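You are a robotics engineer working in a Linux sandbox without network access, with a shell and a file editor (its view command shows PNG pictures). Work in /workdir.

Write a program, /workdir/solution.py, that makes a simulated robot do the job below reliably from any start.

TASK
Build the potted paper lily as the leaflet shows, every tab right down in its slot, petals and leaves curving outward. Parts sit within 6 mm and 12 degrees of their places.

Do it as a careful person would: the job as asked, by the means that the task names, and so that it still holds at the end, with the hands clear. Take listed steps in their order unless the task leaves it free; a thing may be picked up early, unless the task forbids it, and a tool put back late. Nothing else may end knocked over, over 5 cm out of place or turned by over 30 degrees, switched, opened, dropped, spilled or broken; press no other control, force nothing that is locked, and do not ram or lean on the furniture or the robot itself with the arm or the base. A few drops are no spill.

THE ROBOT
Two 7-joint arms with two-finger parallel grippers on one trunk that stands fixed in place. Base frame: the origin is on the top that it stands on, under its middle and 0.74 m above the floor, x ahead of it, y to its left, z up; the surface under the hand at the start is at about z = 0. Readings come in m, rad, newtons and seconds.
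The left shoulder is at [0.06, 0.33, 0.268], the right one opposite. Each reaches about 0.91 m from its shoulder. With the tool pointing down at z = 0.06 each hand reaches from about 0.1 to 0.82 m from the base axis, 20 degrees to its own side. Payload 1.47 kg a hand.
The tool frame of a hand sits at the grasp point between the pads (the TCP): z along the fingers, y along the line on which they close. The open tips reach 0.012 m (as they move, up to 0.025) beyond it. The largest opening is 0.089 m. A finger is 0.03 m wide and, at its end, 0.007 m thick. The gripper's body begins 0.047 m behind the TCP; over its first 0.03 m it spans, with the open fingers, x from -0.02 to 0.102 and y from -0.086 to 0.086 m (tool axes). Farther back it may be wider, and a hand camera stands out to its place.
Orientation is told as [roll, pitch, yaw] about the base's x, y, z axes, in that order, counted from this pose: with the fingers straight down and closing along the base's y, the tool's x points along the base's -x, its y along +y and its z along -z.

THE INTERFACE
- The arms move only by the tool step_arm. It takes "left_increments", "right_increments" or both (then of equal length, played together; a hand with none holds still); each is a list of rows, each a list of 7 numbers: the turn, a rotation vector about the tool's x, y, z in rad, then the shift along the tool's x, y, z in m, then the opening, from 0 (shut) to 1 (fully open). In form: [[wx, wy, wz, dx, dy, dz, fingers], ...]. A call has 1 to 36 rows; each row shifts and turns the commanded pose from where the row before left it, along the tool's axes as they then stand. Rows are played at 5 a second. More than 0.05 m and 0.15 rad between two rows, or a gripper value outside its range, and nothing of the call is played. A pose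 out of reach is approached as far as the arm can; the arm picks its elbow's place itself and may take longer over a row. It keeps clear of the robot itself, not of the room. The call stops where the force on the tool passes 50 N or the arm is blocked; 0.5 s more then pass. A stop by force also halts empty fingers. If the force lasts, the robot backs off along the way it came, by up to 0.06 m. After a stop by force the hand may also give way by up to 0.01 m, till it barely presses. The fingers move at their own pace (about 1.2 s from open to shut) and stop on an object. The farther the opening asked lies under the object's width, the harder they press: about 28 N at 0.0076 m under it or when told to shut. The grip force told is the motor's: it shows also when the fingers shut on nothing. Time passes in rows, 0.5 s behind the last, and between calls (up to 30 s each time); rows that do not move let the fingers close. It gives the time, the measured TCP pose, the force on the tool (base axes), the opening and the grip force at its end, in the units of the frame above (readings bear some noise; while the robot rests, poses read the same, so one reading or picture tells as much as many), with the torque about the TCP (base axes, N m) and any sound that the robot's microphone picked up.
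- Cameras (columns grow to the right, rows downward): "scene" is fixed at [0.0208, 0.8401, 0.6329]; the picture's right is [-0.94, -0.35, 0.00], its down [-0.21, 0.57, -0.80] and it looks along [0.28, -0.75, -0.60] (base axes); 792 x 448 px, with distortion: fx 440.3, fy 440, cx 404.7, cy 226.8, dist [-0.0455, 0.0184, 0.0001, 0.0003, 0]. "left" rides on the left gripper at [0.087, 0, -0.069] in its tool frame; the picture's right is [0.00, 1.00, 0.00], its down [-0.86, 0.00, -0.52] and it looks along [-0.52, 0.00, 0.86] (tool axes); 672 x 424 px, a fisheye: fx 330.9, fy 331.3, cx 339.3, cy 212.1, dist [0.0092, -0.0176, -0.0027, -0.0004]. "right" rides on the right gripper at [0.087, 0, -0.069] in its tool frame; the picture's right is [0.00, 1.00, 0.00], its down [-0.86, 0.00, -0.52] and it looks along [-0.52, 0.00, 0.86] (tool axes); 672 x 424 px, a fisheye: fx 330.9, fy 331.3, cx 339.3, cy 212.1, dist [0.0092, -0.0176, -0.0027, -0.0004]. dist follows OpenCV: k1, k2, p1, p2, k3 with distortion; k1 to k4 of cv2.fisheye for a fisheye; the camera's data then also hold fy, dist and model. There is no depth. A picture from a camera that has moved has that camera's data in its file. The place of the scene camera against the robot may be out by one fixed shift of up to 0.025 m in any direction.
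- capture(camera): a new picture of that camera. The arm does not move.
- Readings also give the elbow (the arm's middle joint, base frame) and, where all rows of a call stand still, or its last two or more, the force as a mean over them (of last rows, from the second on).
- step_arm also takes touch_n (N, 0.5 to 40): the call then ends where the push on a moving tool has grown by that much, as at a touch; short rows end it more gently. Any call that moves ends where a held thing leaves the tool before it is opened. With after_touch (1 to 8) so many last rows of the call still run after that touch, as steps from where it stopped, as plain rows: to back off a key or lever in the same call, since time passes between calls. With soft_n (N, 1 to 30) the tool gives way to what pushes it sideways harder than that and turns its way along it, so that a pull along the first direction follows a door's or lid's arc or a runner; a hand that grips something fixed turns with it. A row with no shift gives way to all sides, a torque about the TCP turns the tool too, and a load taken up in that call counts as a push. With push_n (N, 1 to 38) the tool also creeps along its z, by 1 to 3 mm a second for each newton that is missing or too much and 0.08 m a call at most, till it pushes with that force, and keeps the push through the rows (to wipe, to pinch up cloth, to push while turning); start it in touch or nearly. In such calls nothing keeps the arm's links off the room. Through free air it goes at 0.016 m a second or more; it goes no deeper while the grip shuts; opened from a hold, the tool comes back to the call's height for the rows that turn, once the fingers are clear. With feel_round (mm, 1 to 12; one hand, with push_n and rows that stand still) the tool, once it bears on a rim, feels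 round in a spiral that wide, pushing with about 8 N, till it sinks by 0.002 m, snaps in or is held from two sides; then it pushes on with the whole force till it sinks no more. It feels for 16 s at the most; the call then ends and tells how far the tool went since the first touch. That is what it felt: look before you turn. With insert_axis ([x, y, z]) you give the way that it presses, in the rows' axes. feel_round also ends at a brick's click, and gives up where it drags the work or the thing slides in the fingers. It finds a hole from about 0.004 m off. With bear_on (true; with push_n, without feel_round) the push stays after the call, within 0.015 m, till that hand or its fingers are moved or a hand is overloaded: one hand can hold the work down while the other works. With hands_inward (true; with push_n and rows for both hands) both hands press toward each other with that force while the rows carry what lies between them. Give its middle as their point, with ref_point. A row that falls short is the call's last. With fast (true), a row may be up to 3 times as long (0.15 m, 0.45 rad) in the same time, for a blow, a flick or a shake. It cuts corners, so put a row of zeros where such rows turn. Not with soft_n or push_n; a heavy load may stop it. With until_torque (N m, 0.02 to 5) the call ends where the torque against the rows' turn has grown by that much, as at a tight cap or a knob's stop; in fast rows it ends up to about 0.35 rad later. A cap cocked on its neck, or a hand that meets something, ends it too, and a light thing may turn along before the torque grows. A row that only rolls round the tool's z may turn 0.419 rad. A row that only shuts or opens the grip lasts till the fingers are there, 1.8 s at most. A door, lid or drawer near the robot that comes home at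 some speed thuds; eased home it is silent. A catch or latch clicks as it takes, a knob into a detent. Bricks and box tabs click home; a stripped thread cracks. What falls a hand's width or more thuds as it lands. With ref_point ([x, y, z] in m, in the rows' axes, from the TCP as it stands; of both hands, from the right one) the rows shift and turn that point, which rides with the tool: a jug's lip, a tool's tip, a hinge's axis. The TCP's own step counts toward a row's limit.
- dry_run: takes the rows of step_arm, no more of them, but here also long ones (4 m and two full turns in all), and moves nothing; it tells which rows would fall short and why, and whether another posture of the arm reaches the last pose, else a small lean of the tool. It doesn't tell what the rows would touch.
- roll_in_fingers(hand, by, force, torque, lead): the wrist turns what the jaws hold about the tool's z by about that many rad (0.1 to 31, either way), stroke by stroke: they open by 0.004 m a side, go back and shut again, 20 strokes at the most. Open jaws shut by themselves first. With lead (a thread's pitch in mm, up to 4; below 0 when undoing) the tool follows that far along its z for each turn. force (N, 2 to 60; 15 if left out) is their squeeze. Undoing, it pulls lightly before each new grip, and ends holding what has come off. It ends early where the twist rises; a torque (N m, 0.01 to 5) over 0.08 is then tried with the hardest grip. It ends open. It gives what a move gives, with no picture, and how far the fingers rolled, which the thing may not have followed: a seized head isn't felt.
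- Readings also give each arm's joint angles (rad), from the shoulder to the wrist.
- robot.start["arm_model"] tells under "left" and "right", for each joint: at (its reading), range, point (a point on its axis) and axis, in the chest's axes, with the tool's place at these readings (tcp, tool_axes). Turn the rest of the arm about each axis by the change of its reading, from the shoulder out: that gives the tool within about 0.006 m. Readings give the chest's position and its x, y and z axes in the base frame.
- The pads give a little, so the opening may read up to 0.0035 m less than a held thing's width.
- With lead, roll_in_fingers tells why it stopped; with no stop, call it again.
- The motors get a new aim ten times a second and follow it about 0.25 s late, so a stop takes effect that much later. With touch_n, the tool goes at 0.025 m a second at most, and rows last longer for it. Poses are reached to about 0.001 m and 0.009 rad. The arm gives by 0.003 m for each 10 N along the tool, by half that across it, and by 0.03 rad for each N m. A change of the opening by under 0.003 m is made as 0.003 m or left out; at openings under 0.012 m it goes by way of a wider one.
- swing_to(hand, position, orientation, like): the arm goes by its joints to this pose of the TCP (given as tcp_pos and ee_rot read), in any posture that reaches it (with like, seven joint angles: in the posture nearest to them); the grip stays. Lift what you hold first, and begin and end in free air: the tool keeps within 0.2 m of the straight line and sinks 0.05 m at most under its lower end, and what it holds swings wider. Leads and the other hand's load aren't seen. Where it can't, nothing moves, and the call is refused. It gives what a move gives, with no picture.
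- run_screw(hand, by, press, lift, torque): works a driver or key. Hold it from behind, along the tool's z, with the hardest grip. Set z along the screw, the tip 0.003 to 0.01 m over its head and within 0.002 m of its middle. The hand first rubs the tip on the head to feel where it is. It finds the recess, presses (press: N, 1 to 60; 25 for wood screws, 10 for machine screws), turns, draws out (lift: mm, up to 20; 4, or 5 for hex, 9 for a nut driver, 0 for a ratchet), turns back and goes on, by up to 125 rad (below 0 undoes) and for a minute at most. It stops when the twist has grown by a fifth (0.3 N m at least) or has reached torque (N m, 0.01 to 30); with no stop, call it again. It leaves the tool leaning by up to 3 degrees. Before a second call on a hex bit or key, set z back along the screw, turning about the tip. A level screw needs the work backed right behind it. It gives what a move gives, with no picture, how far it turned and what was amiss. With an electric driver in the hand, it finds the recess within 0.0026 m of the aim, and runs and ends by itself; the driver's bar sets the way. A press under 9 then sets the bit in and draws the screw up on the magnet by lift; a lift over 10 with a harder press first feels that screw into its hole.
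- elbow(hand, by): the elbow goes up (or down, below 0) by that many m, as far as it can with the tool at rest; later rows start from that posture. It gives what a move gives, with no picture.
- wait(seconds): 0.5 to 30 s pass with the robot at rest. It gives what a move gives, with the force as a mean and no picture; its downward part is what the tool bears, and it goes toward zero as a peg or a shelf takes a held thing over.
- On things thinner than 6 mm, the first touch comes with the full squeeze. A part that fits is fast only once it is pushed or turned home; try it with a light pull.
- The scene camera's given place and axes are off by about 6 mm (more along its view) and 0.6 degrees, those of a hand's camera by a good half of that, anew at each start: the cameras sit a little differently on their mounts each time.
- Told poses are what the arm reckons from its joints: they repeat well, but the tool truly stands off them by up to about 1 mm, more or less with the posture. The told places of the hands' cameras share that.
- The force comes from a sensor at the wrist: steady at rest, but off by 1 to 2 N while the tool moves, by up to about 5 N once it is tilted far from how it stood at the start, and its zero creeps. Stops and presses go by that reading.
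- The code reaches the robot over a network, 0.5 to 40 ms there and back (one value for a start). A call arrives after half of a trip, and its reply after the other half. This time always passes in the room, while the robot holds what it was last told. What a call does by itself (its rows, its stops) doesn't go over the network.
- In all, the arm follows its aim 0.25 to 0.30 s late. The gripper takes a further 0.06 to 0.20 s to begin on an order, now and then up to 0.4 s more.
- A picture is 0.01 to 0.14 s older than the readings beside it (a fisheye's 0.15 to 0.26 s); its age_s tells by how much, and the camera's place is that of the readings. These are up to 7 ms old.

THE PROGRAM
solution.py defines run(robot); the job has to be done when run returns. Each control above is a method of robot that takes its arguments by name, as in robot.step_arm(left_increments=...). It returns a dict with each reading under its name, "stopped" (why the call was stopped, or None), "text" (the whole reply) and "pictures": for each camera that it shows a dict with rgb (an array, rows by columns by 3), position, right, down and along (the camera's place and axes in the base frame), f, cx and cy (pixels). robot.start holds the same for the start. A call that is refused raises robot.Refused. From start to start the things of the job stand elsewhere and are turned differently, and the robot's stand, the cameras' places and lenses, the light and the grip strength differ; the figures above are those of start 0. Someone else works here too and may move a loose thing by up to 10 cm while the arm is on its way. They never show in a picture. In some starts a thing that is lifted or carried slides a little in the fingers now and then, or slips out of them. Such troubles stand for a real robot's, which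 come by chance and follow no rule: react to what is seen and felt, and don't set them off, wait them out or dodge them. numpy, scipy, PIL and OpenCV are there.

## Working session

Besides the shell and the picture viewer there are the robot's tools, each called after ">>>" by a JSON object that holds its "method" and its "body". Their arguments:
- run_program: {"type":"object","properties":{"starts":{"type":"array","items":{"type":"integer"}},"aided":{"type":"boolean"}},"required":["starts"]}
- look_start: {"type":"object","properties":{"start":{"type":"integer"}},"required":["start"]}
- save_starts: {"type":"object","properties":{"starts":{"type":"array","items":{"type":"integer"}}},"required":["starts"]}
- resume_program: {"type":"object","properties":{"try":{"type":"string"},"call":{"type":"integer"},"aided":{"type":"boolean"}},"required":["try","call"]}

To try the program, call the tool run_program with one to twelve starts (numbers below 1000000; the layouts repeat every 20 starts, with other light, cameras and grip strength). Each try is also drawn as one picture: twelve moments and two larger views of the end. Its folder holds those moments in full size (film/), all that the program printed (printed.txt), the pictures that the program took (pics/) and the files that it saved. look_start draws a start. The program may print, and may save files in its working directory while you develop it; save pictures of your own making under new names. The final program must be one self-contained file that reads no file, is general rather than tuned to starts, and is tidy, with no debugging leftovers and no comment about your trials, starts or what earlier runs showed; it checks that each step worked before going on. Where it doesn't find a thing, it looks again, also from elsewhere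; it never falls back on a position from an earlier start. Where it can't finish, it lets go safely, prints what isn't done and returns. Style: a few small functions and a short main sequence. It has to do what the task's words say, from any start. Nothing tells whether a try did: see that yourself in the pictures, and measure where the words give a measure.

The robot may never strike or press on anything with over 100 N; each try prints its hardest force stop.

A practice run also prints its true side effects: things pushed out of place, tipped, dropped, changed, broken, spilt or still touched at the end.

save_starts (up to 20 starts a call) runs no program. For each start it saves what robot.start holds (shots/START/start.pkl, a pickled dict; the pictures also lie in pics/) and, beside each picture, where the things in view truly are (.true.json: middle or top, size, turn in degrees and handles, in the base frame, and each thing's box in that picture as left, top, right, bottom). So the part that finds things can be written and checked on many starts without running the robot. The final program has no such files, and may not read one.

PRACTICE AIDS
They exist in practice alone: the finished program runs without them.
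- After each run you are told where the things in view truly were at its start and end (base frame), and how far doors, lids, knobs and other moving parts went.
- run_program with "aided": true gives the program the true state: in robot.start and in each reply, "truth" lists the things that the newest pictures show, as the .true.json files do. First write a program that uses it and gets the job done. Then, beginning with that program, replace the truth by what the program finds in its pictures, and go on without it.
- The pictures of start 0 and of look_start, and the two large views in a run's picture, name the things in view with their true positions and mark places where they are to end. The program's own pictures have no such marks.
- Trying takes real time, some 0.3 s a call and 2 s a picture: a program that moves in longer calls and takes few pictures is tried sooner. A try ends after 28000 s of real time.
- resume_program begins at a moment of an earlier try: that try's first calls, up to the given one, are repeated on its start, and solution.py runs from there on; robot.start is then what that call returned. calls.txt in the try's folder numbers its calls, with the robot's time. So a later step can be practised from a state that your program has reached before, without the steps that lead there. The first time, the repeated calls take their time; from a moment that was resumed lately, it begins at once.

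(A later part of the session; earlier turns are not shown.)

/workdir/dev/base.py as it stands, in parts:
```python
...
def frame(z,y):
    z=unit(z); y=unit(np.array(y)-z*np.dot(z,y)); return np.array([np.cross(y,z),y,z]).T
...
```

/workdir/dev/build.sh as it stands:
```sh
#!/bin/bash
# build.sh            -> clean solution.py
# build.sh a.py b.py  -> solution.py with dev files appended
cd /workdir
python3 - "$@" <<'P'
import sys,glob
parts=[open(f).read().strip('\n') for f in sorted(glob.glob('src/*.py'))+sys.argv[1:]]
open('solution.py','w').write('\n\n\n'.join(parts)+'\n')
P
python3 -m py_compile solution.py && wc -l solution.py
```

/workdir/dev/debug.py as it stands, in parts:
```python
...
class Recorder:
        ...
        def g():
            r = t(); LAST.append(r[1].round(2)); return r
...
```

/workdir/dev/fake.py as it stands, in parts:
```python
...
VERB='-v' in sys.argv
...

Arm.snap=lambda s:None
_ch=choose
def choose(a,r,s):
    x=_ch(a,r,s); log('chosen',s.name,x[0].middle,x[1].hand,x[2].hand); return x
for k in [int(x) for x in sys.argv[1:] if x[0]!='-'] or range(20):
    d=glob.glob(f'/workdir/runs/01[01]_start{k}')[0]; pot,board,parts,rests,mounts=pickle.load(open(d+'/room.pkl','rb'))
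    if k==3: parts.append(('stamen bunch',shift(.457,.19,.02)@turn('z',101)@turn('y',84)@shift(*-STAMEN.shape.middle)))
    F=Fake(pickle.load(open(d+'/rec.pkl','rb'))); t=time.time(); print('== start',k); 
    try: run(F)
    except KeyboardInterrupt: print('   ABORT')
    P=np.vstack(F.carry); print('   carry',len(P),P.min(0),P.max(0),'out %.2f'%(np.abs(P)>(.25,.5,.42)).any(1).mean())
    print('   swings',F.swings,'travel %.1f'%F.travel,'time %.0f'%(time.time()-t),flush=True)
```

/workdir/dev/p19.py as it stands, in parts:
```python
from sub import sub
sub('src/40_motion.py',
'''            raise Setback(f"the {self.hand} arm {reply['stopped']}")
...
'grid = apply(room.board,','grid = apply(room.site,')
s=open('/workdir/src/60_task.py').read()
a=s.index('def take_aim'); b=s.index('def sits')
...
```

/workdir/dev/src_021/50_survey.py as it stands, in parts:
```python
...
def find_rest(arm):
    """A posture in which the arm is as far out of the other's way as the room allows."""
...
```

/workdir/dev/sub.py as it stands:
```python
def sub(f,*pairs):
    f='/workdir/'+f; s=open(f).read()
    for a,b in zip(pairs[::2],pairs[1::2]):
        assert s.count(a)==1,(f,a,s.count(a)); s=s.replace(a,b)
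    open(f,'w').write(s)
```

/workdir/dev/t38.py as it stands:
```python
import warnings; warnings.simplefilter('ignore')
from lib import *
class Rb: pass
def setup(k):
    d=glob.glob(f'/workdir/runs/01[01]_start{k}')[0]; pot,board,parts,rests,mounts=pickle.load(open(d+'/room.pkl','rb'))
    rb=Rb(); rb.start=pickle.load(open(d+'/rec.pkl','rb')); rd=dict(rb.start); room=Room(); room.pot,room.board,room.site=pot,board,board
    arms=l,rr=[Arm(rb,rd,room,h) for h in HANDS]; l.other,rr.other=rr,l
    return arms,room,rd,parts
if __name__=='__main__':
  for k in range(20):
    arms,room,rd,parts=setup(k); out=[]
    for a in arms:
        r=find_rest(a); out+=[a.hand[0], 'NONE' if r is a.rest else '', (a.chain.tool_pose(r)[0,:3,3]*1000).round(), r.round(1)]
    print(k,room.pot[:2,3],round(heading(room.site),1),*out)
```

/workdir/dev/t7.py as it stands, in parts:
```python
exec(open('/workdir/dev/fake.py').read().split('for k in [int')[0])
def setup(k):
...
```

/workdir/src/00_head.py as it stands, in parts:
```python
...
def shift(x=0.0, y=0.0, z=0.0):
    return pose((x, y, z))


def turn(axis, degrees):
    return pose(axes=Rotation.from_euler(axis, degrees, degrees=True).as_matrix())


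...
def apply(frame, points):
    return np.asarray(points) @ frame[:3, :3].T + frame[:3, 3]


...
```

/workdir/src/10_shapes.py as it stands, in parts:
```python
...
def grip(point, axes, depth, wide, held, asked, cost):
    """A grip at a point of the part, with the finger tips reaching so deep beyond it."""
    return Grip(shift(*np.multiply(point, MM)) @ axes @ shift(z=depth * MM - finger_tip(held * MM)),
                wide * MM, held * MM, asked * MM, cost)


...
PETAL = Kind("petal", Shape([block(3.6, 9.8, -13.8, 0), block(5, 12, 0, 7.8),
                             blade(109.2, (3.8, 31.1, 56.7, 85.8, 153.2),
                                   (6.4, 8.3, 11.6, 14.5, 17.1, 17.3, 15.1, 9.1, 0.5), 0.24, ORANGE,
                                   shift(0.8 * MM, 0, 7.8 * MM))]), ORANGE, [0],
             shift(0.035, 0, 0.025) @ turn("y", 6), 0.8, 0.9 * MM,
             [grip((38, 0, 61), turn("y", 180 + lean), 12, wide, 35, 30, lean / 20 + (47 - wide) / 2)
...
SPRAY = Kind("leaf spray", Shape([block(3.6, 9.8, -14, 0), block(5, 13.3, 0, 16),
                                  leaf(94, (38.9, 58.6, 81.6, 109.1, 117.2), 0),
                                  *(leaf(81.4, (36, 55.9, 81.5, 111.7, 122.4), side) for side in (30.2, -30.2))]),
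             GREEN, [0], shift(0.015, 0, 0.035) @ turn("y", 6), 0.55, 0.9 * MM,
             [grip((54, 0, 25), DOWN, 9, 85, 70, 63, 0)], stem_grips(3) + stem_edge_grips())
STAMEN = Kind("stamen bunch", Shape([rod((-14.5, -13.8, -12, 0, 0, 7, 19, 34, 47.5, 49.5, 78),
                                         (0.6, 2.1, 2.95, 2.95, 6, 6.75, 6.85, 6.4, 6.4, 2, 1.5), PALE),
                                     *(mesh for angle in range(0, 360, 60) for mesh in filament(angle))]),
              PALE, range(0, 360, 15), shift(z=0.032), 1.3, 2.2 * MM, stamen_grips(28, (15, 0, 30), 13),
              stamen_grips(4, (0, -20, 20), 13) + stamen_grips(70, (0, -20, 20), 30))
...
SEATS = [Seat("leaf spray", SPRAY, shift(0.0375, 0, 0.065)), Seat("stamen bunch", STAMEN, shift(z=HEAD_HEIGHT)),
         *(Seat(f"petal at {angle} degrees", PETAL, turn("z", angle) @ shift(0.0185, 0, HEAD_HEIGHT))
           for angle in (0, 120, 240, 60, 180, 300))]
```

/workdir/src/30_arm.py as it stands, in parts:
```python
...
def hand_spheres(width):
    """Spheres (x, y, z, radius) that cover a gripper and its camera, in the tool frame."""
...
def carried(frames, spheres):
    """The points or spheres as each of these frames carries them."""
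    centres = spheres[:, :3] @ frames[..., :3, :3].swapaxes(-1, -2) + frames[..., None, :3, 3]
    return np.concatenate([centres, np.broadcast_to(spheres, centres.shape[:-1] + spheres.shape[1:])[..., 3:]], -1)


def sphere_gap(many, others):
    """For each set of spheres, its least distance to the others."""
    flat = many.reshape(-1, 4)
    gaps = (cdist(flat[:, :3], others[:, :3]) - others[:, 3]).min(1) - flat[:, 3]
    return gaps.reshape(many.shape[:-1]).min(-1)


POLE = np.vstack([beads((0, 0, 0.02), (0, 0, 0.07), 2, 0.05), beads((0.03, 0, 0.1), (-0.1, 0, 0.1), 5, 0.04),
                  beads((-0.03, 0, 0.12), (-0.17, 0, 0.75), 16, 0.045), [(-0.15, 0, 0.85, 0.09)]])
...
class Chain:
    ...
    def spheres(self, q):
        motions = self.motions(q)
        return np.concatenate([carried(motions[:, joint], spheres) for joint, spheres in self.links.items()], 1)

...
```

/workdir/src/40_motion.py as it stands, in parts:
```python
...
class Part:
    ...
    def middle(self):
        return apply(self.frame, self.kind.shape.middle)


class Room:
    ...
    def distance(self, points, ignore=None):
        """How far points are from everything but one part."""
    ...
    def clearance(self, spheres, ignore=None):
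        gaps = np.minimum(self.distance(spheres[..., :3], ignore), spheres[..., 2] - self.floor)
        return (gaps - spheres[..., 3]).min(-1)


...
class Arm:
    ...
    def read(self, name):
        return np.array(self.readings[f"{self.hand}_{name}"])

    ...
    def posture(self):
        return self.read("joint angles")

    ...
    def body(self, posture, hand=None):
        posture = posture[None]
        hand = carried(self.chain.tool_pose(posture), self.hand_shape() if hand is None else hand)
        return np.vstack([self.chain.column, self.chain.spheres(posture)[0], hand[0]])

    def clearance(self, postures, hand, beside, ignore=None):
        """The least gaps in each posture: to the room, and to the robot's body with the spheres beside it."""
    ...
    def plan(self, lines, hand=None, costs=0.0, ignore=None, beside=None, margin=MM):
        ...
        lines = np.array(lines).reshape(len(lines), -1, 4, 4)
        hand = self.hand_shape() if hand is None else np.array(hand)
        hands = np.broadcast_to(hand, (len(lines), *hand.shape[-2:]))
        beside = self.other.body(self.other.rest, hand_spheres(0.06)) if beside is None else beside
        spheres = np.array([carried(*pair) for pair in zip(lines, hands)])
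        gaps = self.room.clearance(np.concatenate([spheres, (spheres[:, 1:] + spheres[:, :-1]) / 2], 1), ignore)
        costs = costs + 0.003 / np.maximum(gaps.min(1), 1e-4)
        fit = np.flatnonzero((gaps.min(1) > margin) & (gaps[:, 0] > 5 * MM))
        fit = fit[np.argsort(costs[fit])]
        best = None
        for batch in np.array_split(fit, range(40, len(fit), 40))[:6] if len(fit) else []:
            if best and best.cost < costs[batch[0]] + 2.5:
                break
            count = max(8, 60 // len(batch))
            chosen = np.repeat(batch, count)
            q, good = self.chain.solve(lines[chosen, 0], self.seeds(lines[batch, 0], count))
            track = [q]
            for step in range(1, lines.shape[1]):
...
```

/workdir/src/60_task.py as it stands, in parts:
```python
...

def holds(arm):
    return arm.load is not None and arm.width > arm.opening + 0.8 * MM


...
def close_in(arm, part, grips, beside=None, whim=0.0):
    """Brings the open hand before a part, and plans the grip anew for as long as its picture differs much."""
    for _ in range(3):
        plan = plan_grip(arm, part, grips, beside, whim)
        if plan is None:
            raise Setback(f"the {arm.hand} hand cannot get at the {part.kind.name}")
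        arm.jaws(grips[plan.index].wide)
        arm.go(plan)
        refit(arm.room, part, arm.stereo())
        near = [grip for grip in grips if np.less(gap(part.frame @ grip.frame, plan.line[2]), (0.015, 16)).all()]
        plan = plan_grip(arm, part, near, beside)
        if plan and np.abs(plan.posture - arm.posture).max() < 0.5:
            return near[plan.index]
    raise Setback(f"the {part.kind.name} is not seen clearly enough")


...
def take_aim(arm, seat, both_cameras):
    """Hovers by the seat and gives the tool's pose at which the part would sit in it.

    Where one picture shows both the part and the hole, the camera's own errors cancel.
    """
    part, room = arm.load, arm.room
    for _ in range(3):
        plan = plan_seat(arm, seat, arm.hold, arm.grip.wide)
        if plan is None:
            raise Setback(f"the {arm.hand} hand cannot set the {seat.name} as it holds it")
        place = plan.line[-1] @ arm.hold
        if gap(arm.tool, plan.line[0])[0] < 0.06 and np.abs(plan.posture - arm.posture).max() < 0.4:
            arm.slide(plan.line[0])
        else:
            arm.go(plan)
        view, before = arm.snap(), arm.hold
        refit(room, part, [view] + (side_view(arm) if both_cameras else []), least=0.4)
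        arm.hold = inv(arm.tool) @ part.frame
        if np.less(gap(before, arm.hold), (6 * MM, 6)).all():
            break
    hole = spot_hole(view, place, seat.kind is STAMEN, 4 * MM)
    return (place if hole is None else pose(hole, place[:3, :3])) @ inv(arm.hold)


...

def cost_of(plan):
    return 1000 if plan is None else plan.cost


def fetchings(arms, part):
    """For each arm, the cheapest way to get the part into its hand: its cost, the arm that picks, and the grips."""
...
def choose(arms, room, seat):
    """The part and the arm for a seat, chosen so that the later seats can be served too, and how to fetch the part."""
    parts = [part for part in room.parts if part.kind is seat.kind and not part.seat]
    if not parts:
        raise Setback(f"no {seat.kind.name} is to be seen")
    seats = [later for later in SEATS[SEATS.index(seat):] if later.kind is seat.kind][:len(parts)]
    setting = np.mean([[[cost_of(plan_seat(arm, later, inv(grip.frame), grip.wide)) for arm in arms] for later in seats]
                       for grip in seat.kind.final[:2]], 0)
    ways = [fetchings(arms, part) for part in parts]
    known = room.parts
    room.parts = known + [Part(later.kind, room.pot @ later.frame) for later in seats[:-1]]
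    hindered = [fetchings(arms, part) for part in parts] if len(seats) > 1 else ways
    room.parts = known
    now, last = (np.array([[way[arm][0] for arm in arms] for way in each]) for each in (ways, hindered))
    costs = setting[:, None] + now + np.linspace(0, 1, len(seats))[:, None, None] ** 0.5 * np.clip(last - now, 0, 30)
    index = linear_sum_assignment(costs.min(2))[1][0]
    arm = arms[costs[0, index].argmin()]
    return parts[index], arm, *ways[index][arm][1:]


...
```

```bash
cd /workdir; export OMP_NUM_THREADS=1; cat > /tmp/patch.py <<'P'
s=open('/workdir/dev/fake.py').read()
if 'WHY' not in s:
    s=s.replace("Arm.snap=lambda s:None","""Arm.snap=lambda s:None
_pg=plan_grip
def plan_grip(arm,part,grips,beside=None,whim=0.):
    r=_pg(arm,part,grips,beside,whim)
    if VERB and sys._getframe(1).f_code.co_name=='close_in':
        G=[arm.room.clearance(carried(part.frame@g.frame@np.array([shift(z=z) for z in (-.055,-.04,-.025,-.0125,0)]),hand_spheres(g.wide)),part).min() for g in grips]
        print('    WHY grip',arm.hand,len(grips),'best gap',np.round(max(G+[-1])*1000,1),r and (round(r.cost,1),round(G[r.index]*1000,1),r.posture))
    return r
_ps=plan_seat
def plan_seat(arm,seat,hold,width):
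    r=_ps(arm,seat,hold,width)
    if VERB and (sys._getframe(1).f_code.co_name=='take_aim' or (seat is SEATS[2] and arm.hand=='left')): print('    WHY seat',arm.hand,seat.name,r and (round(r.cost,1),r.posture,arm.clearance(r.posture[None],hand_spheres(width),arm.other.body(arm.other.rest))*1000))
    return r""")
    open('/workdir/dev/fake.py','w').write(s)
P
python3 /tmp/patch.py; (timeout 550 python3 dev/fake.py 4 -v -k | grep -v "  swing " > /tmp/a18.txt &  timeout 550 python3 dev/fake.py 15 -v -k | grep -v "  swing " > /tmp/a15.txt; wait); grep -v "WHY seat" /tmp/a18.txt | cut -c1-150 | tail -50; grep -B8 -A2 "cannot set" /tmp/a15.txt
```

```text
    WHY grip left 16 best gap 6.8 (np.float64(0.9), np.float64(3.8), array([0.53, 0.11, 0.16, 2.32, 0.17, 0.78, 1.  ]))
chosen petal at 0 degrees [0.24 0.08 0.07] right right
    WHY grip right 4 best gap 21.2 (np.float64(0.4), np.float64(19.6), array([ 0.77,  0.09,  0.33,  2.17,  0.07,  0.92, -2.08]))
    WHY grip right 4 best gap 19.1 (np.float64(0.3), np.float64(17.4), array([ 0.84,  0.1 ,  0.25,  2.15,  0.07,  0.93, -2.1 ]))
chosen petal at 120 degrees [ 0.27 -0.47  0.02] left right
    WHY grip right 406 best gap 6.8 (np.float64(3.9), np.float64(2.8), array([-0.86, -0.51, -0.18,  2.95,  0.17,  0.84,  2.19]))
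    WHY grip right 20 best gap 5.2 (np.float64(3.6), np.float64(2.5), array([-0.83, -0.49, -0.21,  2.94,  0.16,  0.84,  2.2 ]))
    WHY grip left 4 best gap 146.3 (np.float64(0.4), np.float64(128.1), array([ 0.19, -0.54,  0.06,  2.6 ,  1.06,  1.01, -0.56]))
    WHY grip left 4 best gap 148.5 (np.float64(0.2), np.float64(130.3), array([ 0.21, -0.56,  0.05,  2.61,  1.06,  0.99, -0.56]))
chosen petal at 240 degrees [0.08 0.18 0.01] left right
    WHY grip right 720 best gap 11.3 (np.float64(4.5), np.float64(4.9), array([ 0.94,  0.34,  0.37,  2.09,  0.38,  0.82, -1.82]))
    WHY grip right 8 best gap 9.6 (np.float64(4.9), np.float64(2.9), array([ 0.9 ,  0.43,  0.27,  2.03,  0.66,  0.97, -2.12]))
Trying again: the petal has to be laid where it can be taken better
   laid [0.41 0.03 0.04] [0.61 0.79 0.08]
chosen petal at 240 degrees [ 0.13 -0.24  0.02] left left
    WHY grip left 720 best gap 13.0 None
Trying again: the left hand cannot get at the petal
chosen petal at 240 degrees [ 0.13 -0.24  0.02] left right
    WHY grip right 720 best gap 13.0 None
Trying again: the right hand cannot get at the petal
chosen petal at 240 degrees [0.24 0.15 0.07] right right
    WHY grip right 4 best gap 54.5 (np.float64(0.9), np.float64(54.5), array([ 0.84,  0.37,  0.27,  1.8 ,  0.15,  1.11, -2.13]))
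    WHY grip right 4 best gap 54.7 (np.float64(0.2), np.float64(52.3), array([ 0.93,  0.29,  0.25,  1.91, -0.01,  0.98, -1.98]))
chosen petal at 60 degrees [ 0.24 -0.3   0.07] right right
    WHY grip right 4 best gap 53.6 (np.float64(2.2), np.float64(53.6), array([ 0.96, -0.85, -0.8 ,  2.76, -0.49,  1.36, -2.52]))
    WHY grip right 4 best gap 53.4 (np.float64(2.0), np.float64(53.4), array([ 0.95, -0.86, -0.8 ,  2.76, -0.5 ,  1.37, -2.52]))
chosen petal at 180 degrees [ 0.13 -0.24  0.02] left right
    WHY grip right 720 best gap 13.0 None
Trying again: the right hand cannot get at the petal
chosen petal at 180 degrees [ 0.13 -0.24  0.02] left left
    WHY grip left 4 best gap -37.5 None
Trying again: the left hand cannot get at the petal
chosen petal at 180 degrees [0.41 0.03 0.02] left right
    WHY grip right 406 best gap 5.8 (np.float64(2.6), np.float64(5.7), array([ 0.63,  0.42,  0.2 ,  1.9 , -0.18,  0.83, -2.29]))
    WHY grip right 8 best gap 6.4 (np.float64(1.9), np.float64(3.3), array([ 0.65,  0.42,  0.16,  1.91, -0.15,  0.81, -2.32]))
    WHY grip left 4 best gap 144.0 (np.float64(7.6), np.float64(142.7), array([-1.02, -0.58, -0.29,  2.87,  0.62,  1.67, -1.7 ]))
    WHY grip left 4 best gap 146.7 (np.float64(8.6), np.float64(145.4), array([-1.03, -0.63, -0.26,  2.87,  0.62,  1.68, -1.66]))
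chosen petal at 300 degrees [ 0.13 -0.24  0.02] right right
    WHY grip right 720 best gap 13.0 (np.float64(16.5), np.float64(3.5), array([-1.35, -1.14,  1.44,  2.69, -2.28, -1.39,  2.72]))
    WHY grip right 4 best gap 8.5 (np.float64(15.0), np.float64(4.8), array([-1.3 , -1.1 ,  1.41,  2.71, -2.29, -1.35,  2.74]))
Trying again: the petal has to be laid where it can be taken better
   laid [ 0.4  -0.    0.03] [ 0.42  0.9  -0.09]
chosen petal at 300 degrees [ 0.4  -0.    0.02] right left
    WHY grip left 406 best gap 9.4 (np.float64(2.3), np.float64(3.6), array([ 0.57,  0.28,  0.15,  2.08, -0.1 ,  0.96,  1.6 ]))
    WHY grip left 16 best gap 6.9 (np.float64(1.3), np.float64(3.8), array([ 0.55,  0.13,  0.17,  2.32, -0.13,  0.68,  1.68]))
    WHY grip right 4 best gap 128.7 (np.float64(0.6), np.float64(128.0), array([ 0.63,  0.07,  0.21,  1.86,  0.3 ,  0.78, -2.3 ]))
    WHY grip right 4 best gap 126.7 (np.float64(0.5), np.float64(126.7), array([ 0.64,  0.08,  0.19,  1.83,  0.3 ,  0.8 , -2.31]))
The lily is built.
   carry 573 [-0.15 -0.41  0.06] [0.21 0.4  0.38] out 0.00
   swings 123 travel 43.4 time 183
    WHY grip left 20 best gap 3.1 (np.float64(2.0), np.float64(2.1), array([0.48, 0.19, 0.15, 2.21, 0.11, 0.88, 0.59]))
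    WHY seat left stamen bunch (np.float64(0.8), array([ 0.34,  0.28,  0.2 ,  2.22,  1.18,  1.47, -2.5 ]), array([[ 44.2 , 140.02]]))
    WHY seat left petal at 0 degrees (np.float64(2.1), array([ 1.31,  0.34, -0.13,  1.63,  0.  ,  1.28,  2.75]), array([[69.18, 56.72]]))
    WHY seat left petal at 0 degrees (np.float64(2.1), array([ 1.4 ,  0.51, -0.24,  1.38,  0.01,  1.53,  2.75]), array([[67.76, 51.77]]))
chosen petal at 0 degrees [0.24 0.08 0.07] left left
    WHY grip left 4 best gap 20.3 (np.float64(0.6), np.float64(18.6), array([ 0.66, -0.4 ,  0.2 ,  2.66,  0.17,  0.93, -2.42]))
    WHY grip left 4 best gap 21.2 (np.float64(0.5), np.float64(19.5), array([ 0.67, -0.4 ,  0.19,  2.66,  0.16,  0.93, -2.39]))
    WHY seat left petal at 0 degrees None
Trying again: the left hand cannot set the petal at 0 degrees as it holds it
   laid [0.42 0.   0.05] [-0.4  -0.36  0.84]
    WHY seat left petal at 0 degrees (np.float64(2.4), array([ 1.34,  0.34, -0.17,  1.63,  0.02,  1.28,  2.75]), array([[69.18, 56.72]]))
```

```bash
cd /workdir/dev; cat > e_tmp.py <<'P'
from sub import sub
sub('src/40_motion.py','''        fit = fit[np.argsort(costs[fit])]
''','''        fit = fit[sphere_gap(spheres[fit, -1], np.vstack([POLE, beside, self.chain.column])) > 0.01]
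        fit = fit[np.argsort(costs[fit])]
''')
sub('src/60_task.py','''def holds(arm):''','''def insist(planner, *arguments):
    """The first plan that comes of a few searches, which draw on chance; or None."""
    return next(filter(None, (planner(*arguments) for _ in range(5))), None)


def holds(arm):''','''        plan = plan_grip(arm, part, grips, beside, whim)
''','''        plan = insist(plan_grip, arm, part, grips, beside, whim)
''','''        plan = plan_seat(arm, seat, arm.hold, arm.grip.wide)
''','''        plan = insist(plan_seat, arm, seat, arm.hold, arm.grip.wide)
''','''    costs = setting[:, None] + now + np.linspace(0, 1, len(seats))[:, None, None] ** 0.5 * np.clip(last - now, 0, 30)
''','''    urgency = np.where(now < NO_WAY, np.clip(last - now, 0, 30), -30)
    costs = setting[:, None] + now + np.linspace(0, 1, len(seats))[:, None, None] ** 0.5 * urgency
''','''def cost_of(plan):
    return 1000 if''','''NO_WAY = 1000


def cost_of(plan):
    return NO_WAY if''')
sub('dev/fake.py',"co_name=='close_in'","co_name in ('close_in','<genexpr>')")
P
python3 e_tmp.py; python3 - <<'P'
import numpy as np
from scipy.spatial.distance import cdist
many=np.zeros((0,93,4)); flat=many.reshape(-1,4); print((cdist(flat[:,:3],np.ones((5,3)))).min(1).reshape(many.shape[:-1]).min(-1))
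P
./build.sh dev/debug.py; time ./all.sh 4 15 1 17 2 14
```

```text
[]
1673 solution.py
== start 4|Trying again: the left hand cannot get at the petal|Trying again: the petal has to be laid where it can be taken better|   laid [0.45 0.1  0.03] [0.34 0.94 0.08]|Trying again: the petal has to be laid where it can be taken better|   laid [0.36 0.21 0.03] [0.05 0.98 0.21]|   carry 630 [-0.16 -0.41  0.06] [0.21 0.43 0.36] out 0.00|   swings 132 travel 45.5 time 126|
== start 15|Trying again: the petal has to be laid where it can be taken better|   laid [0.44 0.02 0.03] [0.01 0.98 0.17]|Trying again: the petal has to be laid where it can be taken better|   laid [0.41 0.2  0.03] [-0.16 -0.99 -0.05]|   carry 681 [-0.2  -0.43  0.06] [0.22 0.41 0.37] out 0.00|   swings 133 travel 45.9 time 110|
== start 1|Trying again: the petal has to be laid where it can be taken better|   laid [0.34 0.08 0.03] [ 0.18 -0.96 -0.19]|   carry 602 [-0.15 -0.37  0.06] [0.2  0.47 0.41] out 0.00|   swings 105 travel 39.5 time 120|
== start 17|   carry 390 [-0.09 -0.3   0.06] [0.22 0.39 0.34] out 0.00|   swings 88 travel 31.0 time 72|
== start 2|Trying again: the stamen bunch has to be laid where it can be taken better|   laid [0.42 0.08 0.03] [-0.19  0.98  0.05]|   carry 670 [-0.26 -0.4   0.07] [0.22 0.42 0.37] out 0.03|   swings 110 travel 39.8 time 138|
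== start 14|Trying again: the petal has to be laid where it can be taken better|   laid [0.18 0.13 0.03] [ 0.16  0.94 -0.29]|   carry 514 [-0.26 -0.32  0.06] [0.2  0.37 0.36] out 0.01|   swings 108 travel 38.0 time 84|
real	5m38.629s
user	9m55.861s
sys	0m46.997s
```

```bash
cd /workdir/dev; cat > t61.py <<'P'
from t38 import *
K={k.name:k for k in (PETAL,SPRAY,STAMEN)}
R=np.random.default_rng(int(sys.argv[1])); rests={'petal':[], 'stamen bunch':[]}
for k in range(20):
    arms,room,rd,parts=setup(k)
    for n,f in parts:
        z=apply(f,K[n].shape.cloud)[:,2]
        if n in rests and f[2,2]<.5 and z.min()<.0035 and z.max()<.07 or n=='stamen bunch' and abs(f[2,2])<.3: rests[n].append(f)
print({n:len(v) for n,v in rests.items()})
t=time.time(); out=[]
while time.time()-t<480:
    k=R.integers(20); arms,room,rd,parts=setup(k); room.floor=0
    for a in arms: a.rest=find_rest(a)
    n='petal' if R.random()<.8 else 'stamen bunch'; kind=K[n]
    room.parts=[Part(s.kind,room.pot@s.frame,s) for s in SEATS[:R.integers(2,8) if n=='petal' else 1]]
    for _ in range(5):
        f=rests[n][R.integers(len(rests[n]))]; f=turn('z',R.uniform(0,360))@f; m=apply(f,kind.shape.middle); xy=room.pot[:2,3]+R.uniform((-.25,-.5),(.22,.5))
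        f=shift(*(xy-m[:2]),-apply(f,kind.shape.cloud)[:,2].min())@f
        if room.distance(apply(f,kind.shape.cloud)).min()<-.0005: f=shift(z=.008)@f
        c=apply(f,kind.shape.cloud)
        if room.distance(c).min()<-.0005 or min(sphere_gap(np.c_[c,0*c[:,0]],np.vstack([POLE,arms[0].chain.column,arms[1].chain.column])),1)<0: continue
        p=Part(kind,f); room.parts.append(p); w=fetchings(arms,p); room.parts.pop(); best=min(x[0] for x in w.values()); out.append(best>=NO_WAY)
        if best>=NO_WAY: print(k,n,'at',p.middle,'rel',p.middle[:2]-room.pot[:2,3],'tilt',round(np.degrees(np.arccos(f[2,2]))),flush=True)
print(len(out),np.mean(out))
P
export OMP_NUM_THREADS=1; python3 t61.py 1 > /tmp/a1.txt 2>&1 & python3 t61.py 2 > /tmp/a2.txt 2>&1; wait; cat /tmp/a1.txt /tmp/a2.txt
```

```text
{'petal': 48, 'stamen bunch': 19}
5 petal at [ 0.442 -0.074  0.053] rel [ 0.127 -0.099] tilt 81
5 petal at [0.068 0.037 0.015] rel [-0.247  0.012] tilt 74
9 petal at [ 0.114 -0.135  0.012] rel [-0.15 -0.21] tilt 136
263 0.011406844106463879
{'petal': 48, 'stamen bunch': 19}
12 petal at [ 0.214 -0.276  0.012] rel [-0.1   -0.451] tilt 136
4 stamen bunch at [ 0.038 -0.053  0.01 ] rel [-0.226  0.022] tilt 84
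15 petal at [0.076 0.034 0.017] rel [-0.189  0.108] tilt 86
18 petal at [ 0.391 -0.257  0.022] rel [ 0.075 -0.032] tilt 77
19 petal at [0.088 0.032 0.017] rel [-0.227  0.157] tilt 86
9 petal at [0.406 0.087 0.053] rel [0.142 0.012] tilt 81
8 petal at [ 0.278 -0.342  0.02 ] rel [-0.037 -0.367] tilt 136
5 petal at [0.478 0.158 0.02 ] rel [0.163 0.133] tilt 146
286 0.027972027972027972
```

```bash
cd /workdir; rm -rf dev/src_022; cp -r src dev/src_022; dev/build.sh dev/debug.py
```

```text
1673 solution.py
```

>>> {"method": "run_program", "body": {"starts": [601,624,655,678,686,703,732,742,767,789,810,836], "aided": true}}

```text
start 601: the program ran to its end; ended at 858 s after 524 calls; force stops 0; side effects: none; picture: runs/022_start601/film.png
truly, at the start (base frame, m): leaf spray middle [0.41, -0.316, 0.035], turned -90.0 degrees; stamen bunch middle [0.506, -0.054, 0.017], turned 173.0 degrees; lily petal middle [0.3, 0.035, 0.048], turned 0.0 degrees; lily petal middle [0.3, 0.105, 0.048], turned 0.0 degrees; lily petal middle [0.3, 0.175, 0.048], turned 0.0 degrees; lily petal middle [0.3, -0.285, 0.048], turned 0.0 degrees; lily petal middle [0.3, -0.355, 0.048], turned 0.0 degrees; lily petal middle [0.174, -0.443, 0.008], turned -43.0 degrees; lily pot middle [0.315, -0.125, 0.065], turned -90.0 degrees; lily project board middle [0.36, -0.125, 0.012], turned -90.0 degrees; lily leaflet middle [0.64, -0.144, 0.133], turned -90.0 degrees
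truly, at the end (base frame, m): leaf spray middle [0.315, -0.203, 0.076], turned -90.0 degrees; stamen bunch middle [0.316, -0.125, 0.157], turned 135.0 degrees; lily petal middle [0.315, -0.184, 0.145], turned -90.0 degrees; lily petal middle [0.366, -0.154, 0.145], turned -30.0 degrees; lily petal middle [0.264, -0.095, 0.145], turned 150.0 degrees; lily petal middle [0.264, -0.154, 0.145], turned -150.0 degrees; lily petal middle [0.315, -0.066, 0.145], turned 90.0 degrees; lily petal middle [0.366, -0.096, 0.145], turned 30.0 degrees
Trying again: the petal has to be laid where it can be taken better
The lily is built.
real 1978 calls 524

start 624: the program ran to its end; ended at 968 s after 580 calls; force stops 0; side effects: none; picture: runs/022_start624/film.png
truly, at the start (base frame, m): leaf spray middle [0.36, -0.266, 0.035], turned -90.0 degrees; stamen bunch middle [0.367, 0.039, 0.019], turned 26.0 degrees; lily petal middle [0.25, 0.085, 0.048], turned 0.0 degrees; lily petal middle [0.25, 0.155, 0.048], turned 0.0 degrees; lily petal middle [0.091, 0.198, 0.008], turned -6.0 degrees; lily petal middle [0.145, -0.227, 0.017], turned -2.0 degrees; lily petal middle [0.25, -0.305, 0.048], turned 0.0 degrees; lily petal middle [0.255, -0.452, 0.018], turned 80.0 degrees; lily leaflet middle [0.581, -0.064, 0.133], turned -89.0 degrees; lily pot middle [0.265, -0.075, 0.065], turned -90.0 degrees; lily project board middle [0.31, -0.075, 0.012], turned -90.0 degrees
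truly, at the end (base frame, m): leaf spray middle [0.265, -0.153, 0.076], turned -90.0 degrees; stamen bunch middle [0.265, -0.074, 0.157], turned -135.0 degrees; lily petal middle [0.265, -0.133, 0.145], turned -90.0 degrees; lily petal middle [0.316, -0.104, 0.145], turned -30.0 degrees; lily petal middle [0.265, -0.016, 0.145], turned 90.0 degrees; lily petal middle [0.214, -0.104, 0.145], turned -150.0 degrees; lily petal middle [0.214, -0.046, 0.145], turned 150.0 degrees; lily petal middle [0.316, -0.045, 0.145], turned 30.0 degrees
Trying again: the petal has to be laid where it can be taken better
The lily is built.
real 2177 calls 580

start 655: the program ran to its end; ended at 1036 s after 627 calls; force stops 0; side effects: none; picture: runs/022_start655/film.png
truly, at the start (base frame, m): leaf spray middle [0.36, -0.266, 0.035], turned -90.0 degrees; stamen bunch middle [0.402, 0.058, 0.019], turned 2.0 degrees; lily petal middle [0.25, 0.085, 0.048], turned 0.0 degrees; lily petal middle [0.25, 0.155, 0.048], turned 0.0 degrees; lily petal middle [0.25, 0.225, 0.048], turned 0.0 degrees; lily petal middle [0.25, -0.235, 0.048], turned 0.0 degrees; lily petal middle [0.14, -0.163, 0.014], turned -99.0 degrees; lily petal middle [0.075, -0.46, 0.008], turned -18.0 degrees; lily leaflet middle [0.576, -0.066, 0.133], turned -89.0 degrees; lily pot middle [0.265, -0.075, 0.065], turned -90.0 degrees; lily project board middle [0.31, -0.075, 0.012], turned -90.0 degrees
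truly, at the end (base frame, m): leaf spray middle [0.265, -0.153, 0.076], turned -90.0 degrees; stamen bunch middle [0.265, -0.075, 0.157], turned -134.0 degrees; lily petal middle [0.265, -0.134, 0.145], turned -90.0 degrees; lily petal middle [0.214, -0.104, 0.145], turned -150.0 degrees; lily petal middle [0.214, -0.045, 0.145], turned 150.0 degrees; lily petal middle [0.265, -0.016, 0.145], turned 90.0 degrees; lily petal middle [0.316, -0.104, 0.145], turned -30.0 degrees; lily petal middle [0.316, -0.046, 0.145], turned 30.0 degrees
Trying again: the petal has to be laid where it can be taken better
Trying again: the petal has to be laid where it can be taken better
The lily is built.
real 2330 calls 627

start 678: the program ran to its end; ended at 889 s after 534 calls; force stops 0; side effects: none; picture: runs/022_start678/film.png
truly, at the start (base frame, m): leaf spray middle [0.41, -0.416, 0.035], turned -90.0 degrees; stamen bunch middle [0.427, -0.153, 0.019], turned 112.0 degrees; lily petal middle [0.157, -0.082, 0.008], turned -101.0 degrees; lily petal middle [0.3, 0.005, 0.048], turned 0.0 degrees; lily petal middle [0.216, 0.212, 0.008], turned -80.0 degrees; lily petal middle [0.3, -0.385, 0.048], turned 0.0 degrees; lily petal middle [0.3, -0.455, 0.048], turned 0.0 degrees; lily petal middle [0.148, -0.489, 0.008], turned -28.0 degrees; lily pot middle [0.315, -0.225, 0.065], turned -90.0 degrees; lily project board middle [0.36, -0.225, 0.012], turned -90.0 degrees; lily leaflet middle [0.636, -0.315, 0.133], turned -92.0 degrees
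truly, at the end (base frame, m): leaf spray middle [0.316, -0.303, 0.076], turned -90.0 degrees; stamen bunch middle [0.315, -0.224, 0.157], turned -134.0 degrees; lily petal middle [0.264, -0.195, 0.145], turned 150.0 degrees; lily petal middle [0.267, -0.253, 0.147], turned -150.0 degrees; lily petal middle [0.366, -0.195, 0.145], turned 30.0 degrees; lily petal middle [0.315, -0.283, 0.145], turned -90.0 degrees; lily petal middle [0.366, -0.254, 0.145], turned -30.0 degrees; lily petal middle [0.315, -0.166, 0.145], turned 90.0 degrees
The lily is built.
real 2020 calls 534

start 686: the program ran to its end; ended at 874 s after 557 calls; force stops 0; side effects: none; picture: runs/022_start686/film.png
truly, at the start (base frame, m): leaf spray middle [0.41, -0.116, 0.035], turned -90.0 degrees; stamen bunch middle [0.482, 0.126, 0.019], turned -127.0 degrees; lily petal middle [0.159, 0.126, 0.008], turned -21.0 degrees; lily petal middle [0.3, 0.305, 0.048], turned 0.0 degrees; lily petal middle [0.24, 0.451, 0.008], turned -103.0 degrees; lily petal middle [0.176, -0.066, 0.019], turned 37.0 degrees; lily petal middle [0.3, -0.155, 0.048], turned 0.0 degrees; lily petal middle [0.19, -0.209, 0.014], turned -93.0 degrees; lily leaflet middle [0.638, 0.009, 0.133], turned -89.0 degrees; lily pot middle [0.315, 0.075, 0.065], turned -90.0 degrees; lily project board middle [0.36, 0.075, 0.012], turned -90.0 degrees
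truly, at the end (base frame, m): leaf spray middle [0.315, -0.003, 0.076], turned -90.0 degrees; stamen bunch middle [0.316, 0.075, 0.157], turned -135.0 degrees; lily petal middle [0.366, 0.104, 0.145], turned 30.0 degrees; lily petal middle [0.315, 0.016, 0.145], turned -90.0 degrees; lily petal middle [0.366, 0.046, 0.145], turned -30.0 degrees; lily petal middle [0.264, 0.104, 0.145], turned 150.0 degrees; lily petal middle [0.316, 0.134, 0.145], turned 90.0 degrees; lily petal middle [0.266, 0.047, 0.147], turned -150.0 degrees
The lily is built.
real 1997 calls 557

start 703: the program ran to its end; ended at 2661 s after 1687 calls; force stops 0; side effects: none; picture: runs/022_start703/film.png
truly, at the start (base frame, m): leaf spray middle [0.41, -0.016, 0.035], turned -90.0 degrees; stamen bunch middle [0.458, 0.181, 0.019], turned 101.0 degrees; lily petal middle [0.196, 0.257, 0.011], turned 86.0 degrees; lily petal middle [0.3, 0.405, 0.048], turned 0.0 degrees; lily petal middle [0.22, 0.56, 0.007], turned -70.0 degrees; lily petal middle [0.151, 0.007, 0.008], turned -41.0 degrees; lily petal middle [0.3, -0.055, 0.048], turned 0.0 degrees; lily petal middle [0.111, -0.169, 0.008], turned -12.0 degrees; lily leaflet middle [0.636, 0.162, 0.133], turned -87.0 degrees; lily pot middle [0.315, 0.175, 0.065], turned -90.0 degrees; lily project board middle [0.36, 0.175, 0.012], turned -90.0 degrees
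truly, at the end (base frame, m): leaf spray middle [0.326, 0.091, 0.076], turned -81.0 degrees; stamen bunch middle [0.314, 0.169, 0.157], turned 144.0 degrees; lily petal middle [0.353, -0.052, 0.017], turned 140.0 degrees; lily petal middle [0.304, 0.226, 0.145], turned 99.0 degrees; lily petal middle [0.323, 0.111, 0.145], turned -81.0 degrees; lily petal middle [0.359, 0.205, 0.145], turned 39.0 degrees; lily petal middle [0.259, 0.19, 0.145], turned 159.0 degrees; lily petal middle [0.368, 0.147, 0.145], turned -21.0 degrees
Trying again: the right hand cannot get at the petal
Trying again: the right hand cannot get at the petal
Trying again: the right hand cannot set the petal at 300 degrees as it holds it
Trying again: the left hand cannot set the petal at 300 degrees as it holds it
Trying again: the petal is not where it should be
Trying again: the right hand cannot get at the petal
Trying again: the left hand cannot get at the petal
Trying again: the left hand cannot get at the petal
Trying again: the right hand cannot get at the petal
Trying again: the right hand cannot get at the petal
Trying again: the left hand cannot get at the petal
Trying again: the left hand cannot get at the petal
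Trying again: the left hand cannot set the petal at 300 degrees as it holds it
Trying again: the left arm cannot get there
Trying again: the left arm cannot get there
Trying again: the petal at 300 degrees does not go in
Giving up: the petal is not where it should be
Not done: petal at 300 degrees
real 6427 calls 1687

start 732: the program ran to its end; ended at 871 s after 542 calls; force stops 0; side effects: none; picture: runs/022_start732/film.png
truly, at the start (base frame, m): leaf spray middle [0.41, -0.016, 0.035], turned -90.0 degrees; stamen bunch middle [0.371, 0.312, 0.019], turned -36.0 degrees; lily petal middle [0.192, 0.239, 0.014], turned -71.0 degrees; lily petal middle [0.3, 0.405, 0.048], turned 0.0 degrees; lily petal middle [0.109, 0.456, 0.008], turned -78.0 degrees; lily petal middle [0.3, 0.015, 0.048], turned 0.0 degrees; lily petal middle [0.148, -0.016, 0.008], turned -52.0 degrees; lily petal middle [0.3, -0.125, 0.048], turned 0.0 degrees; lily pot middle [0.315, 0.175, 0.065], turned -90.0 degrees; lily project board middle [0.36, 0.175, 0.012], turned -90.0 degrees; lily leaflet middle [0.634, 0.192, 0.133], turned -88.0 degrees
truly, at the end (base frame, m): leaf spray middle [0.315, 0.097, 0.076], turned -90.0 degrees; stamen bunch middle [0.315, 0.176, 0.157], turned 136.0 degrees; lily petal middle [0.366, 0.204, 0.145], turned 30.0 degrees; lily petal middle [0.315, 0.234, 0.145], turned 90.0 degrees; lily petal middle [0.366, 0.146, 0.145], turned -30.0 degrees; lily petal middle [0.315, 0.117, 0.145], turned -90.0 degrees; lily petal middle [0.266, 0.147, 0.147], turned -150.0 degrees; lily petal middle [0.264, 0.204, 0.145], turned 150.0 degrees
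The lily is built.
real 1989 calls 542

start 742: the program ran to its end; ended at 669 s after 432 calls; force stops 0; side effects: none; picture: runs/022_start742/film.png
truly, at the start (base frame, m): leaf spray middle [0.36, -0.266, 0.035], turned -90.0 degrees; stamen bunch middle [0.321, 0.12, 0.019], turned 95.0 degrees; lily petal middle [0.25, 0.085, 0.048], turned 0.0 degrees; lily petal middle [0.01, 0.169, 0.008], turned -37.0 degrees; lily petal middle [0.236, 0.321, 0.01], turned 83.0 degrees; lily petal middle [0.25, -0.235, 0.048], turned 0.0 degrees; lily petal middle [0.25, -0.305, 0.048], turned 0.0 degrees; lily petal middle [0.25, -0.375, 0.048], turned 0.0 degrees; lily pot middle [0.265, -0.075, 0.065], turned -90.0 degrees; lily leaflet middle [0.594, -0.045, 0.133], turned -91.0 degrees; lily project board middle [0.31, -0.075, 0.012], turned -90.0 degrees
truly, at the end (base frame, m): leaf spray middle [0.47, -0.157, 0.037], turned 125.0 degrees; stamen bunch middle [0.321, 0.12, 0.019], turned 95.0 degrees; lily petal middle [0.25, 0.085, 0.048], turned 0.0 degrees; lily petal middle [0.01, 0.169, 0.008], turned -37.0 degrees; lily petal middle [0.236, 0.321, 0.01], turned 83.0 degrees; lily petal middle [0.25, -0.235, 0.048], turned 0.0 degrees; lily petal middle [0.25, -0.305, 0.048], turned 0.0 degrees; lily petal middle [0.25, -0.375, 0.048], turned 0.0 degrees
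Trying again: the right arm stopped (right hand): the held thing left the tool; the commanded pose is now the measured one
Trying again: the right hand cannot get at the leaf spray
Trying again: the left hand cannot get at the leaf spray
Trying again: the left hand cannot get at the leaf spray
Trying again: the right hand cannot get at the leaf spray
Trying again: the right hand cannot get at the leaf spray
Trying again: the left hand cannot get at the leaf spray
Trying again: the left hand cannot get at the leaf spray
Trying again: the right hand cannot get at the leaf spray
Trying again: the right hand cannot get at the leaf spray
Trying again: the left hand cannot get at the leaf spray
Trying again: the left hand cannot get at the leaf spray
Trying again: the right hand cannot get at the leaf spray
Giving up: the left hand cannot get at the leaf spray
Not done: leaf spray, stamen bunch, petal at 0 degrees, petal at 120 degrees, petal at 240 degrees, petal at 60 degrees, petal at 180 degrees, petal at 300 degrees
real 1477 calls 432

start 767: the program ran to its end; ended at 887 s after 549 calls; force stops 0; side effects: none; picture: runs/022_start767/film.png
truly, at the start (base frame, m): leaf spray middle [0.41, -0.216, 0.035], turned -90.0 degrees; stamen bunch middle [0.493, 0.069, 0.016], turned 10.0 degrees; lily petal middle [0.134, 0.152, 0.008], turned -79.0 degrees; lily petal middle [0.3, 0.205, 0.048], turned 0.0 degrees; lily petal middle [0.3, 0.275, 0.048], turned 0.0 degrees; lily petal middle [0.3, -0.185, 0.048], turned 0.0 degrees; lily petal middle [0.3, -0.255, 0.048], turned 0.0 degrees; lily petal middle [0.186, -0.359, 0.013], turned 4.0 degrees; lily pot middle [0.315, -0.025, 0.065], turned -90.0 degrees; lily project board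 middle [0.36, -0.025, 0.012], turned -90.0 degrees; lily leaflet middle [0.635, -0.025, 0.133], turned -90.0 degrees
truly, at the end (base frame, m): leaf spray middle [0.315, -0.103, 0.076], turned -90.0 degrees; stamen bunch middle [0.315, -0.025, 0.157], turned 136.0 degrees; lily petal middle [0.264, 0.005, 0.145], turned 150.0 degrees; lily petal middle [0.264, -0.054, 0.145], turned -150.0 degrees; lily petal middle [0.366, -0.054, 0.145], turned -30.0 degrees; lily petal middle [0.315, -0.083, 0.145], turned -90.0 degrees; lily petal middle [0.366, 0.005, 0.145], turned 30.0 degrees; lily petal middle [0.315, 0.034, 0.145], turned 90.0 degrees
Trying again: the petal has to be laid where it can be taken better
The lily is built.
real 2015 calls 549

start 789: the program ran to its end; ended at 781 s after 505 calls; force stops 0; side effects: none; picture: runs/022_start789/film.png
truly, at the start (base frame, m): leaf spray middle [0.36, -0.116, 0.035], turned -90.0 degrees; stamen bunch middle [0.326, 0.295, 0.019], turned -170.0 degrees; lily petal middle [0.25, 0.235, 0.048], turned 0.0 degrees; lily petal middle [0.25, 0.305, 0.048], turned 0.0 degrees; lily petal middle [0.25, 0.375, 0.048], turned 0.0 degrees; lily petal middle [0.25, -0.085, 0.048], turned 0.0 degrees; lily petal middle [0.25, -0.155, 0.048], turned 0.0 degrees; lily petal middle [0.298, -0.327, 0.006], turned -116.0 degrees; lily leaflet middle [0.59, 0.123, 0.133], turned -89.0 degrees; lily pot middle [0.265, 0.075, 0.065], turned -90.0 degrees; lily project board middle [0.31, 0.075, 0.012], turned -90.0 degrees
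truly, at the end (base frame, m): leaf spray middle [0.265, -0.003, 0.076], turned -90.0 degrees; stamen bunch middle [0.265, 0.075, 0.157], turned 119.0 degrees; lily petal middle [0.316, 0.104, 0.145], turned 30.0 degrees; lily petal middle [0.214, 0.105, 0.145], turned 150.0 degrees; lily petal middle [0.265, 0.134, 0.145], turned 90.0 degrees; lily petal middle [0.265, 0.016, 0.145], turned -90.0 degrees; lily petal middle [0.316, 0.046, 0.145], turned -30.0 degrees; lily petal middle [0.214, 0.046, 0.145], turned -150.0 degrees
The lily is built.
real 1814 calls 505

start 810: the program ran to its end; ended at 1001 s after 628 calls; force stops 0; side effects: none; picture: runs/022_start810/film.png
truly, at the start (base frame, m): leaf spray middle [0.41, -0.166, 0.035], turned -90.0 degrees; stamen bunch middle [0.494, -0.088, 0.019], turned -109.0 degrees; lily petal middle [0.3, 0.185, 0.048], turned 0.0 degrees; lily petal middle [0.3, 0.255, 0.048], turned 0.0 degrees; lily petal middle [0.239, 0.423, 0.014], turned -70.0 degrees; lily petal middle [0.3, -0.135, 0.048], turned 0.0 degrees; lily petal middle [0.3, -0.205, 0.048], turned 0.0 degrees; lily petal middle [0.3, -0.275, 0.048], turned 0.0 degrees; lily pot middle [0.315, 0.025, 0.065], turned -90.0 degrees; lily project board middle [0.36, 0.025, 0.012], turned -90.0 degrees; lily leaflet middle [0.644, 0.01, 0.133], turned -89.0 degrees
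truly, at the end (base frame, m): leaf spray middle [0.315, -0.053, 0.076], turned -90.0 degrees; stamen bunch middle [0.315, 0.025, 0.157], turned -120.0 degrees; lily petal middle [0.315, -0.034, 0.145], turned -90.0 degrees; lily petal middle [0.264, 0.055, 0.145], turned 150.0 degrees; lily petal middle [0.366, -0.004, 0.145], turned -30.0 degrees; lily petal middle [0.264, -0.004, 0.145], turned -150.0 degrees; lily petal middle [0.315, 0.081, 0.147], turned 90.0 degrees; lily petal middle [0.366, 0.054, 0.145], turned 30.0 degrees
Trying again: the right arm stopped (right hand): the held thing left the tool; the commanded pose is now the measured one
Trying again: the petal has to be laid where it can be taken better
The lily is built.
real 2280 calls 628

start 836: the program ran to its end; ended at 1072 s after 651 calls; force stops 0; side effects: none; picture: runs/022_start836/film.png
truly, at the start (base frame, m): leaf spray middle [0.41, -0.216, 0.035], turned -90.0 degrees; stamen bunch middle [0.414, -0.141, 0.019], turned -112.0 degrees; lily petal middle [0.3, 0.135, 0.048], turned 0.0 degrees; lily petal middle [0.3, 0.205, 0.048], turned 0.0 degrees; lily petal middle [0.3, 0.275, 0.048], turned 0.0 degrees; lily petal middle [0.3, -0.185, 0.048], turned 0.0 degrees; lily petal middle [0.109, -0.157, 0.008], turned -46.0 degrees; lily petal middle [0.249, -0.423, 0.014], turned -21.0 degrees; lily pot middle [0.315, -0.025, 0.065], turned -90.0 degrees; lily project board middle [0.36, -0.025, 0.012], turned -90.0 degrees; lily leaflet middle [0.631, -0.008, 0.133], turned -91.0 degrees
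truly, at the end (base frame, m): leaf spray middle [0.315, -0.103, 0.076], turned -90.0 degrees; stamen bunch middle [0.315, -0.025, 0.157], turned 30.0 degrees; lily petal middle [0.315, -0.083, 0.145], turned -90.0 degrees; lily petal middle [0.366, -0.054, 0.145], turned -30.0 degrees; lily petal middle [0.264, -0.054, 0.145], turned -150.0 degrees; lily petal middle [0.366, 0.004, 0.145], turned 30.0 degrees; lily petal middle [0.264, 0.005, 0.145], turned 150.0 degrees; lily petal middle [0.315, 0.034, 0.145], turned 90.0 degrees
Trying again: the left arm stopped in row 10 (left hand): the held thing left the tool; the commanded pose is now the measured one
Trying again: the stamen bunch has to be laid where it can be taken better
Trying again: the petal has to be laid where it can be taken better
The lily is built.
real 2347 calls 651
```

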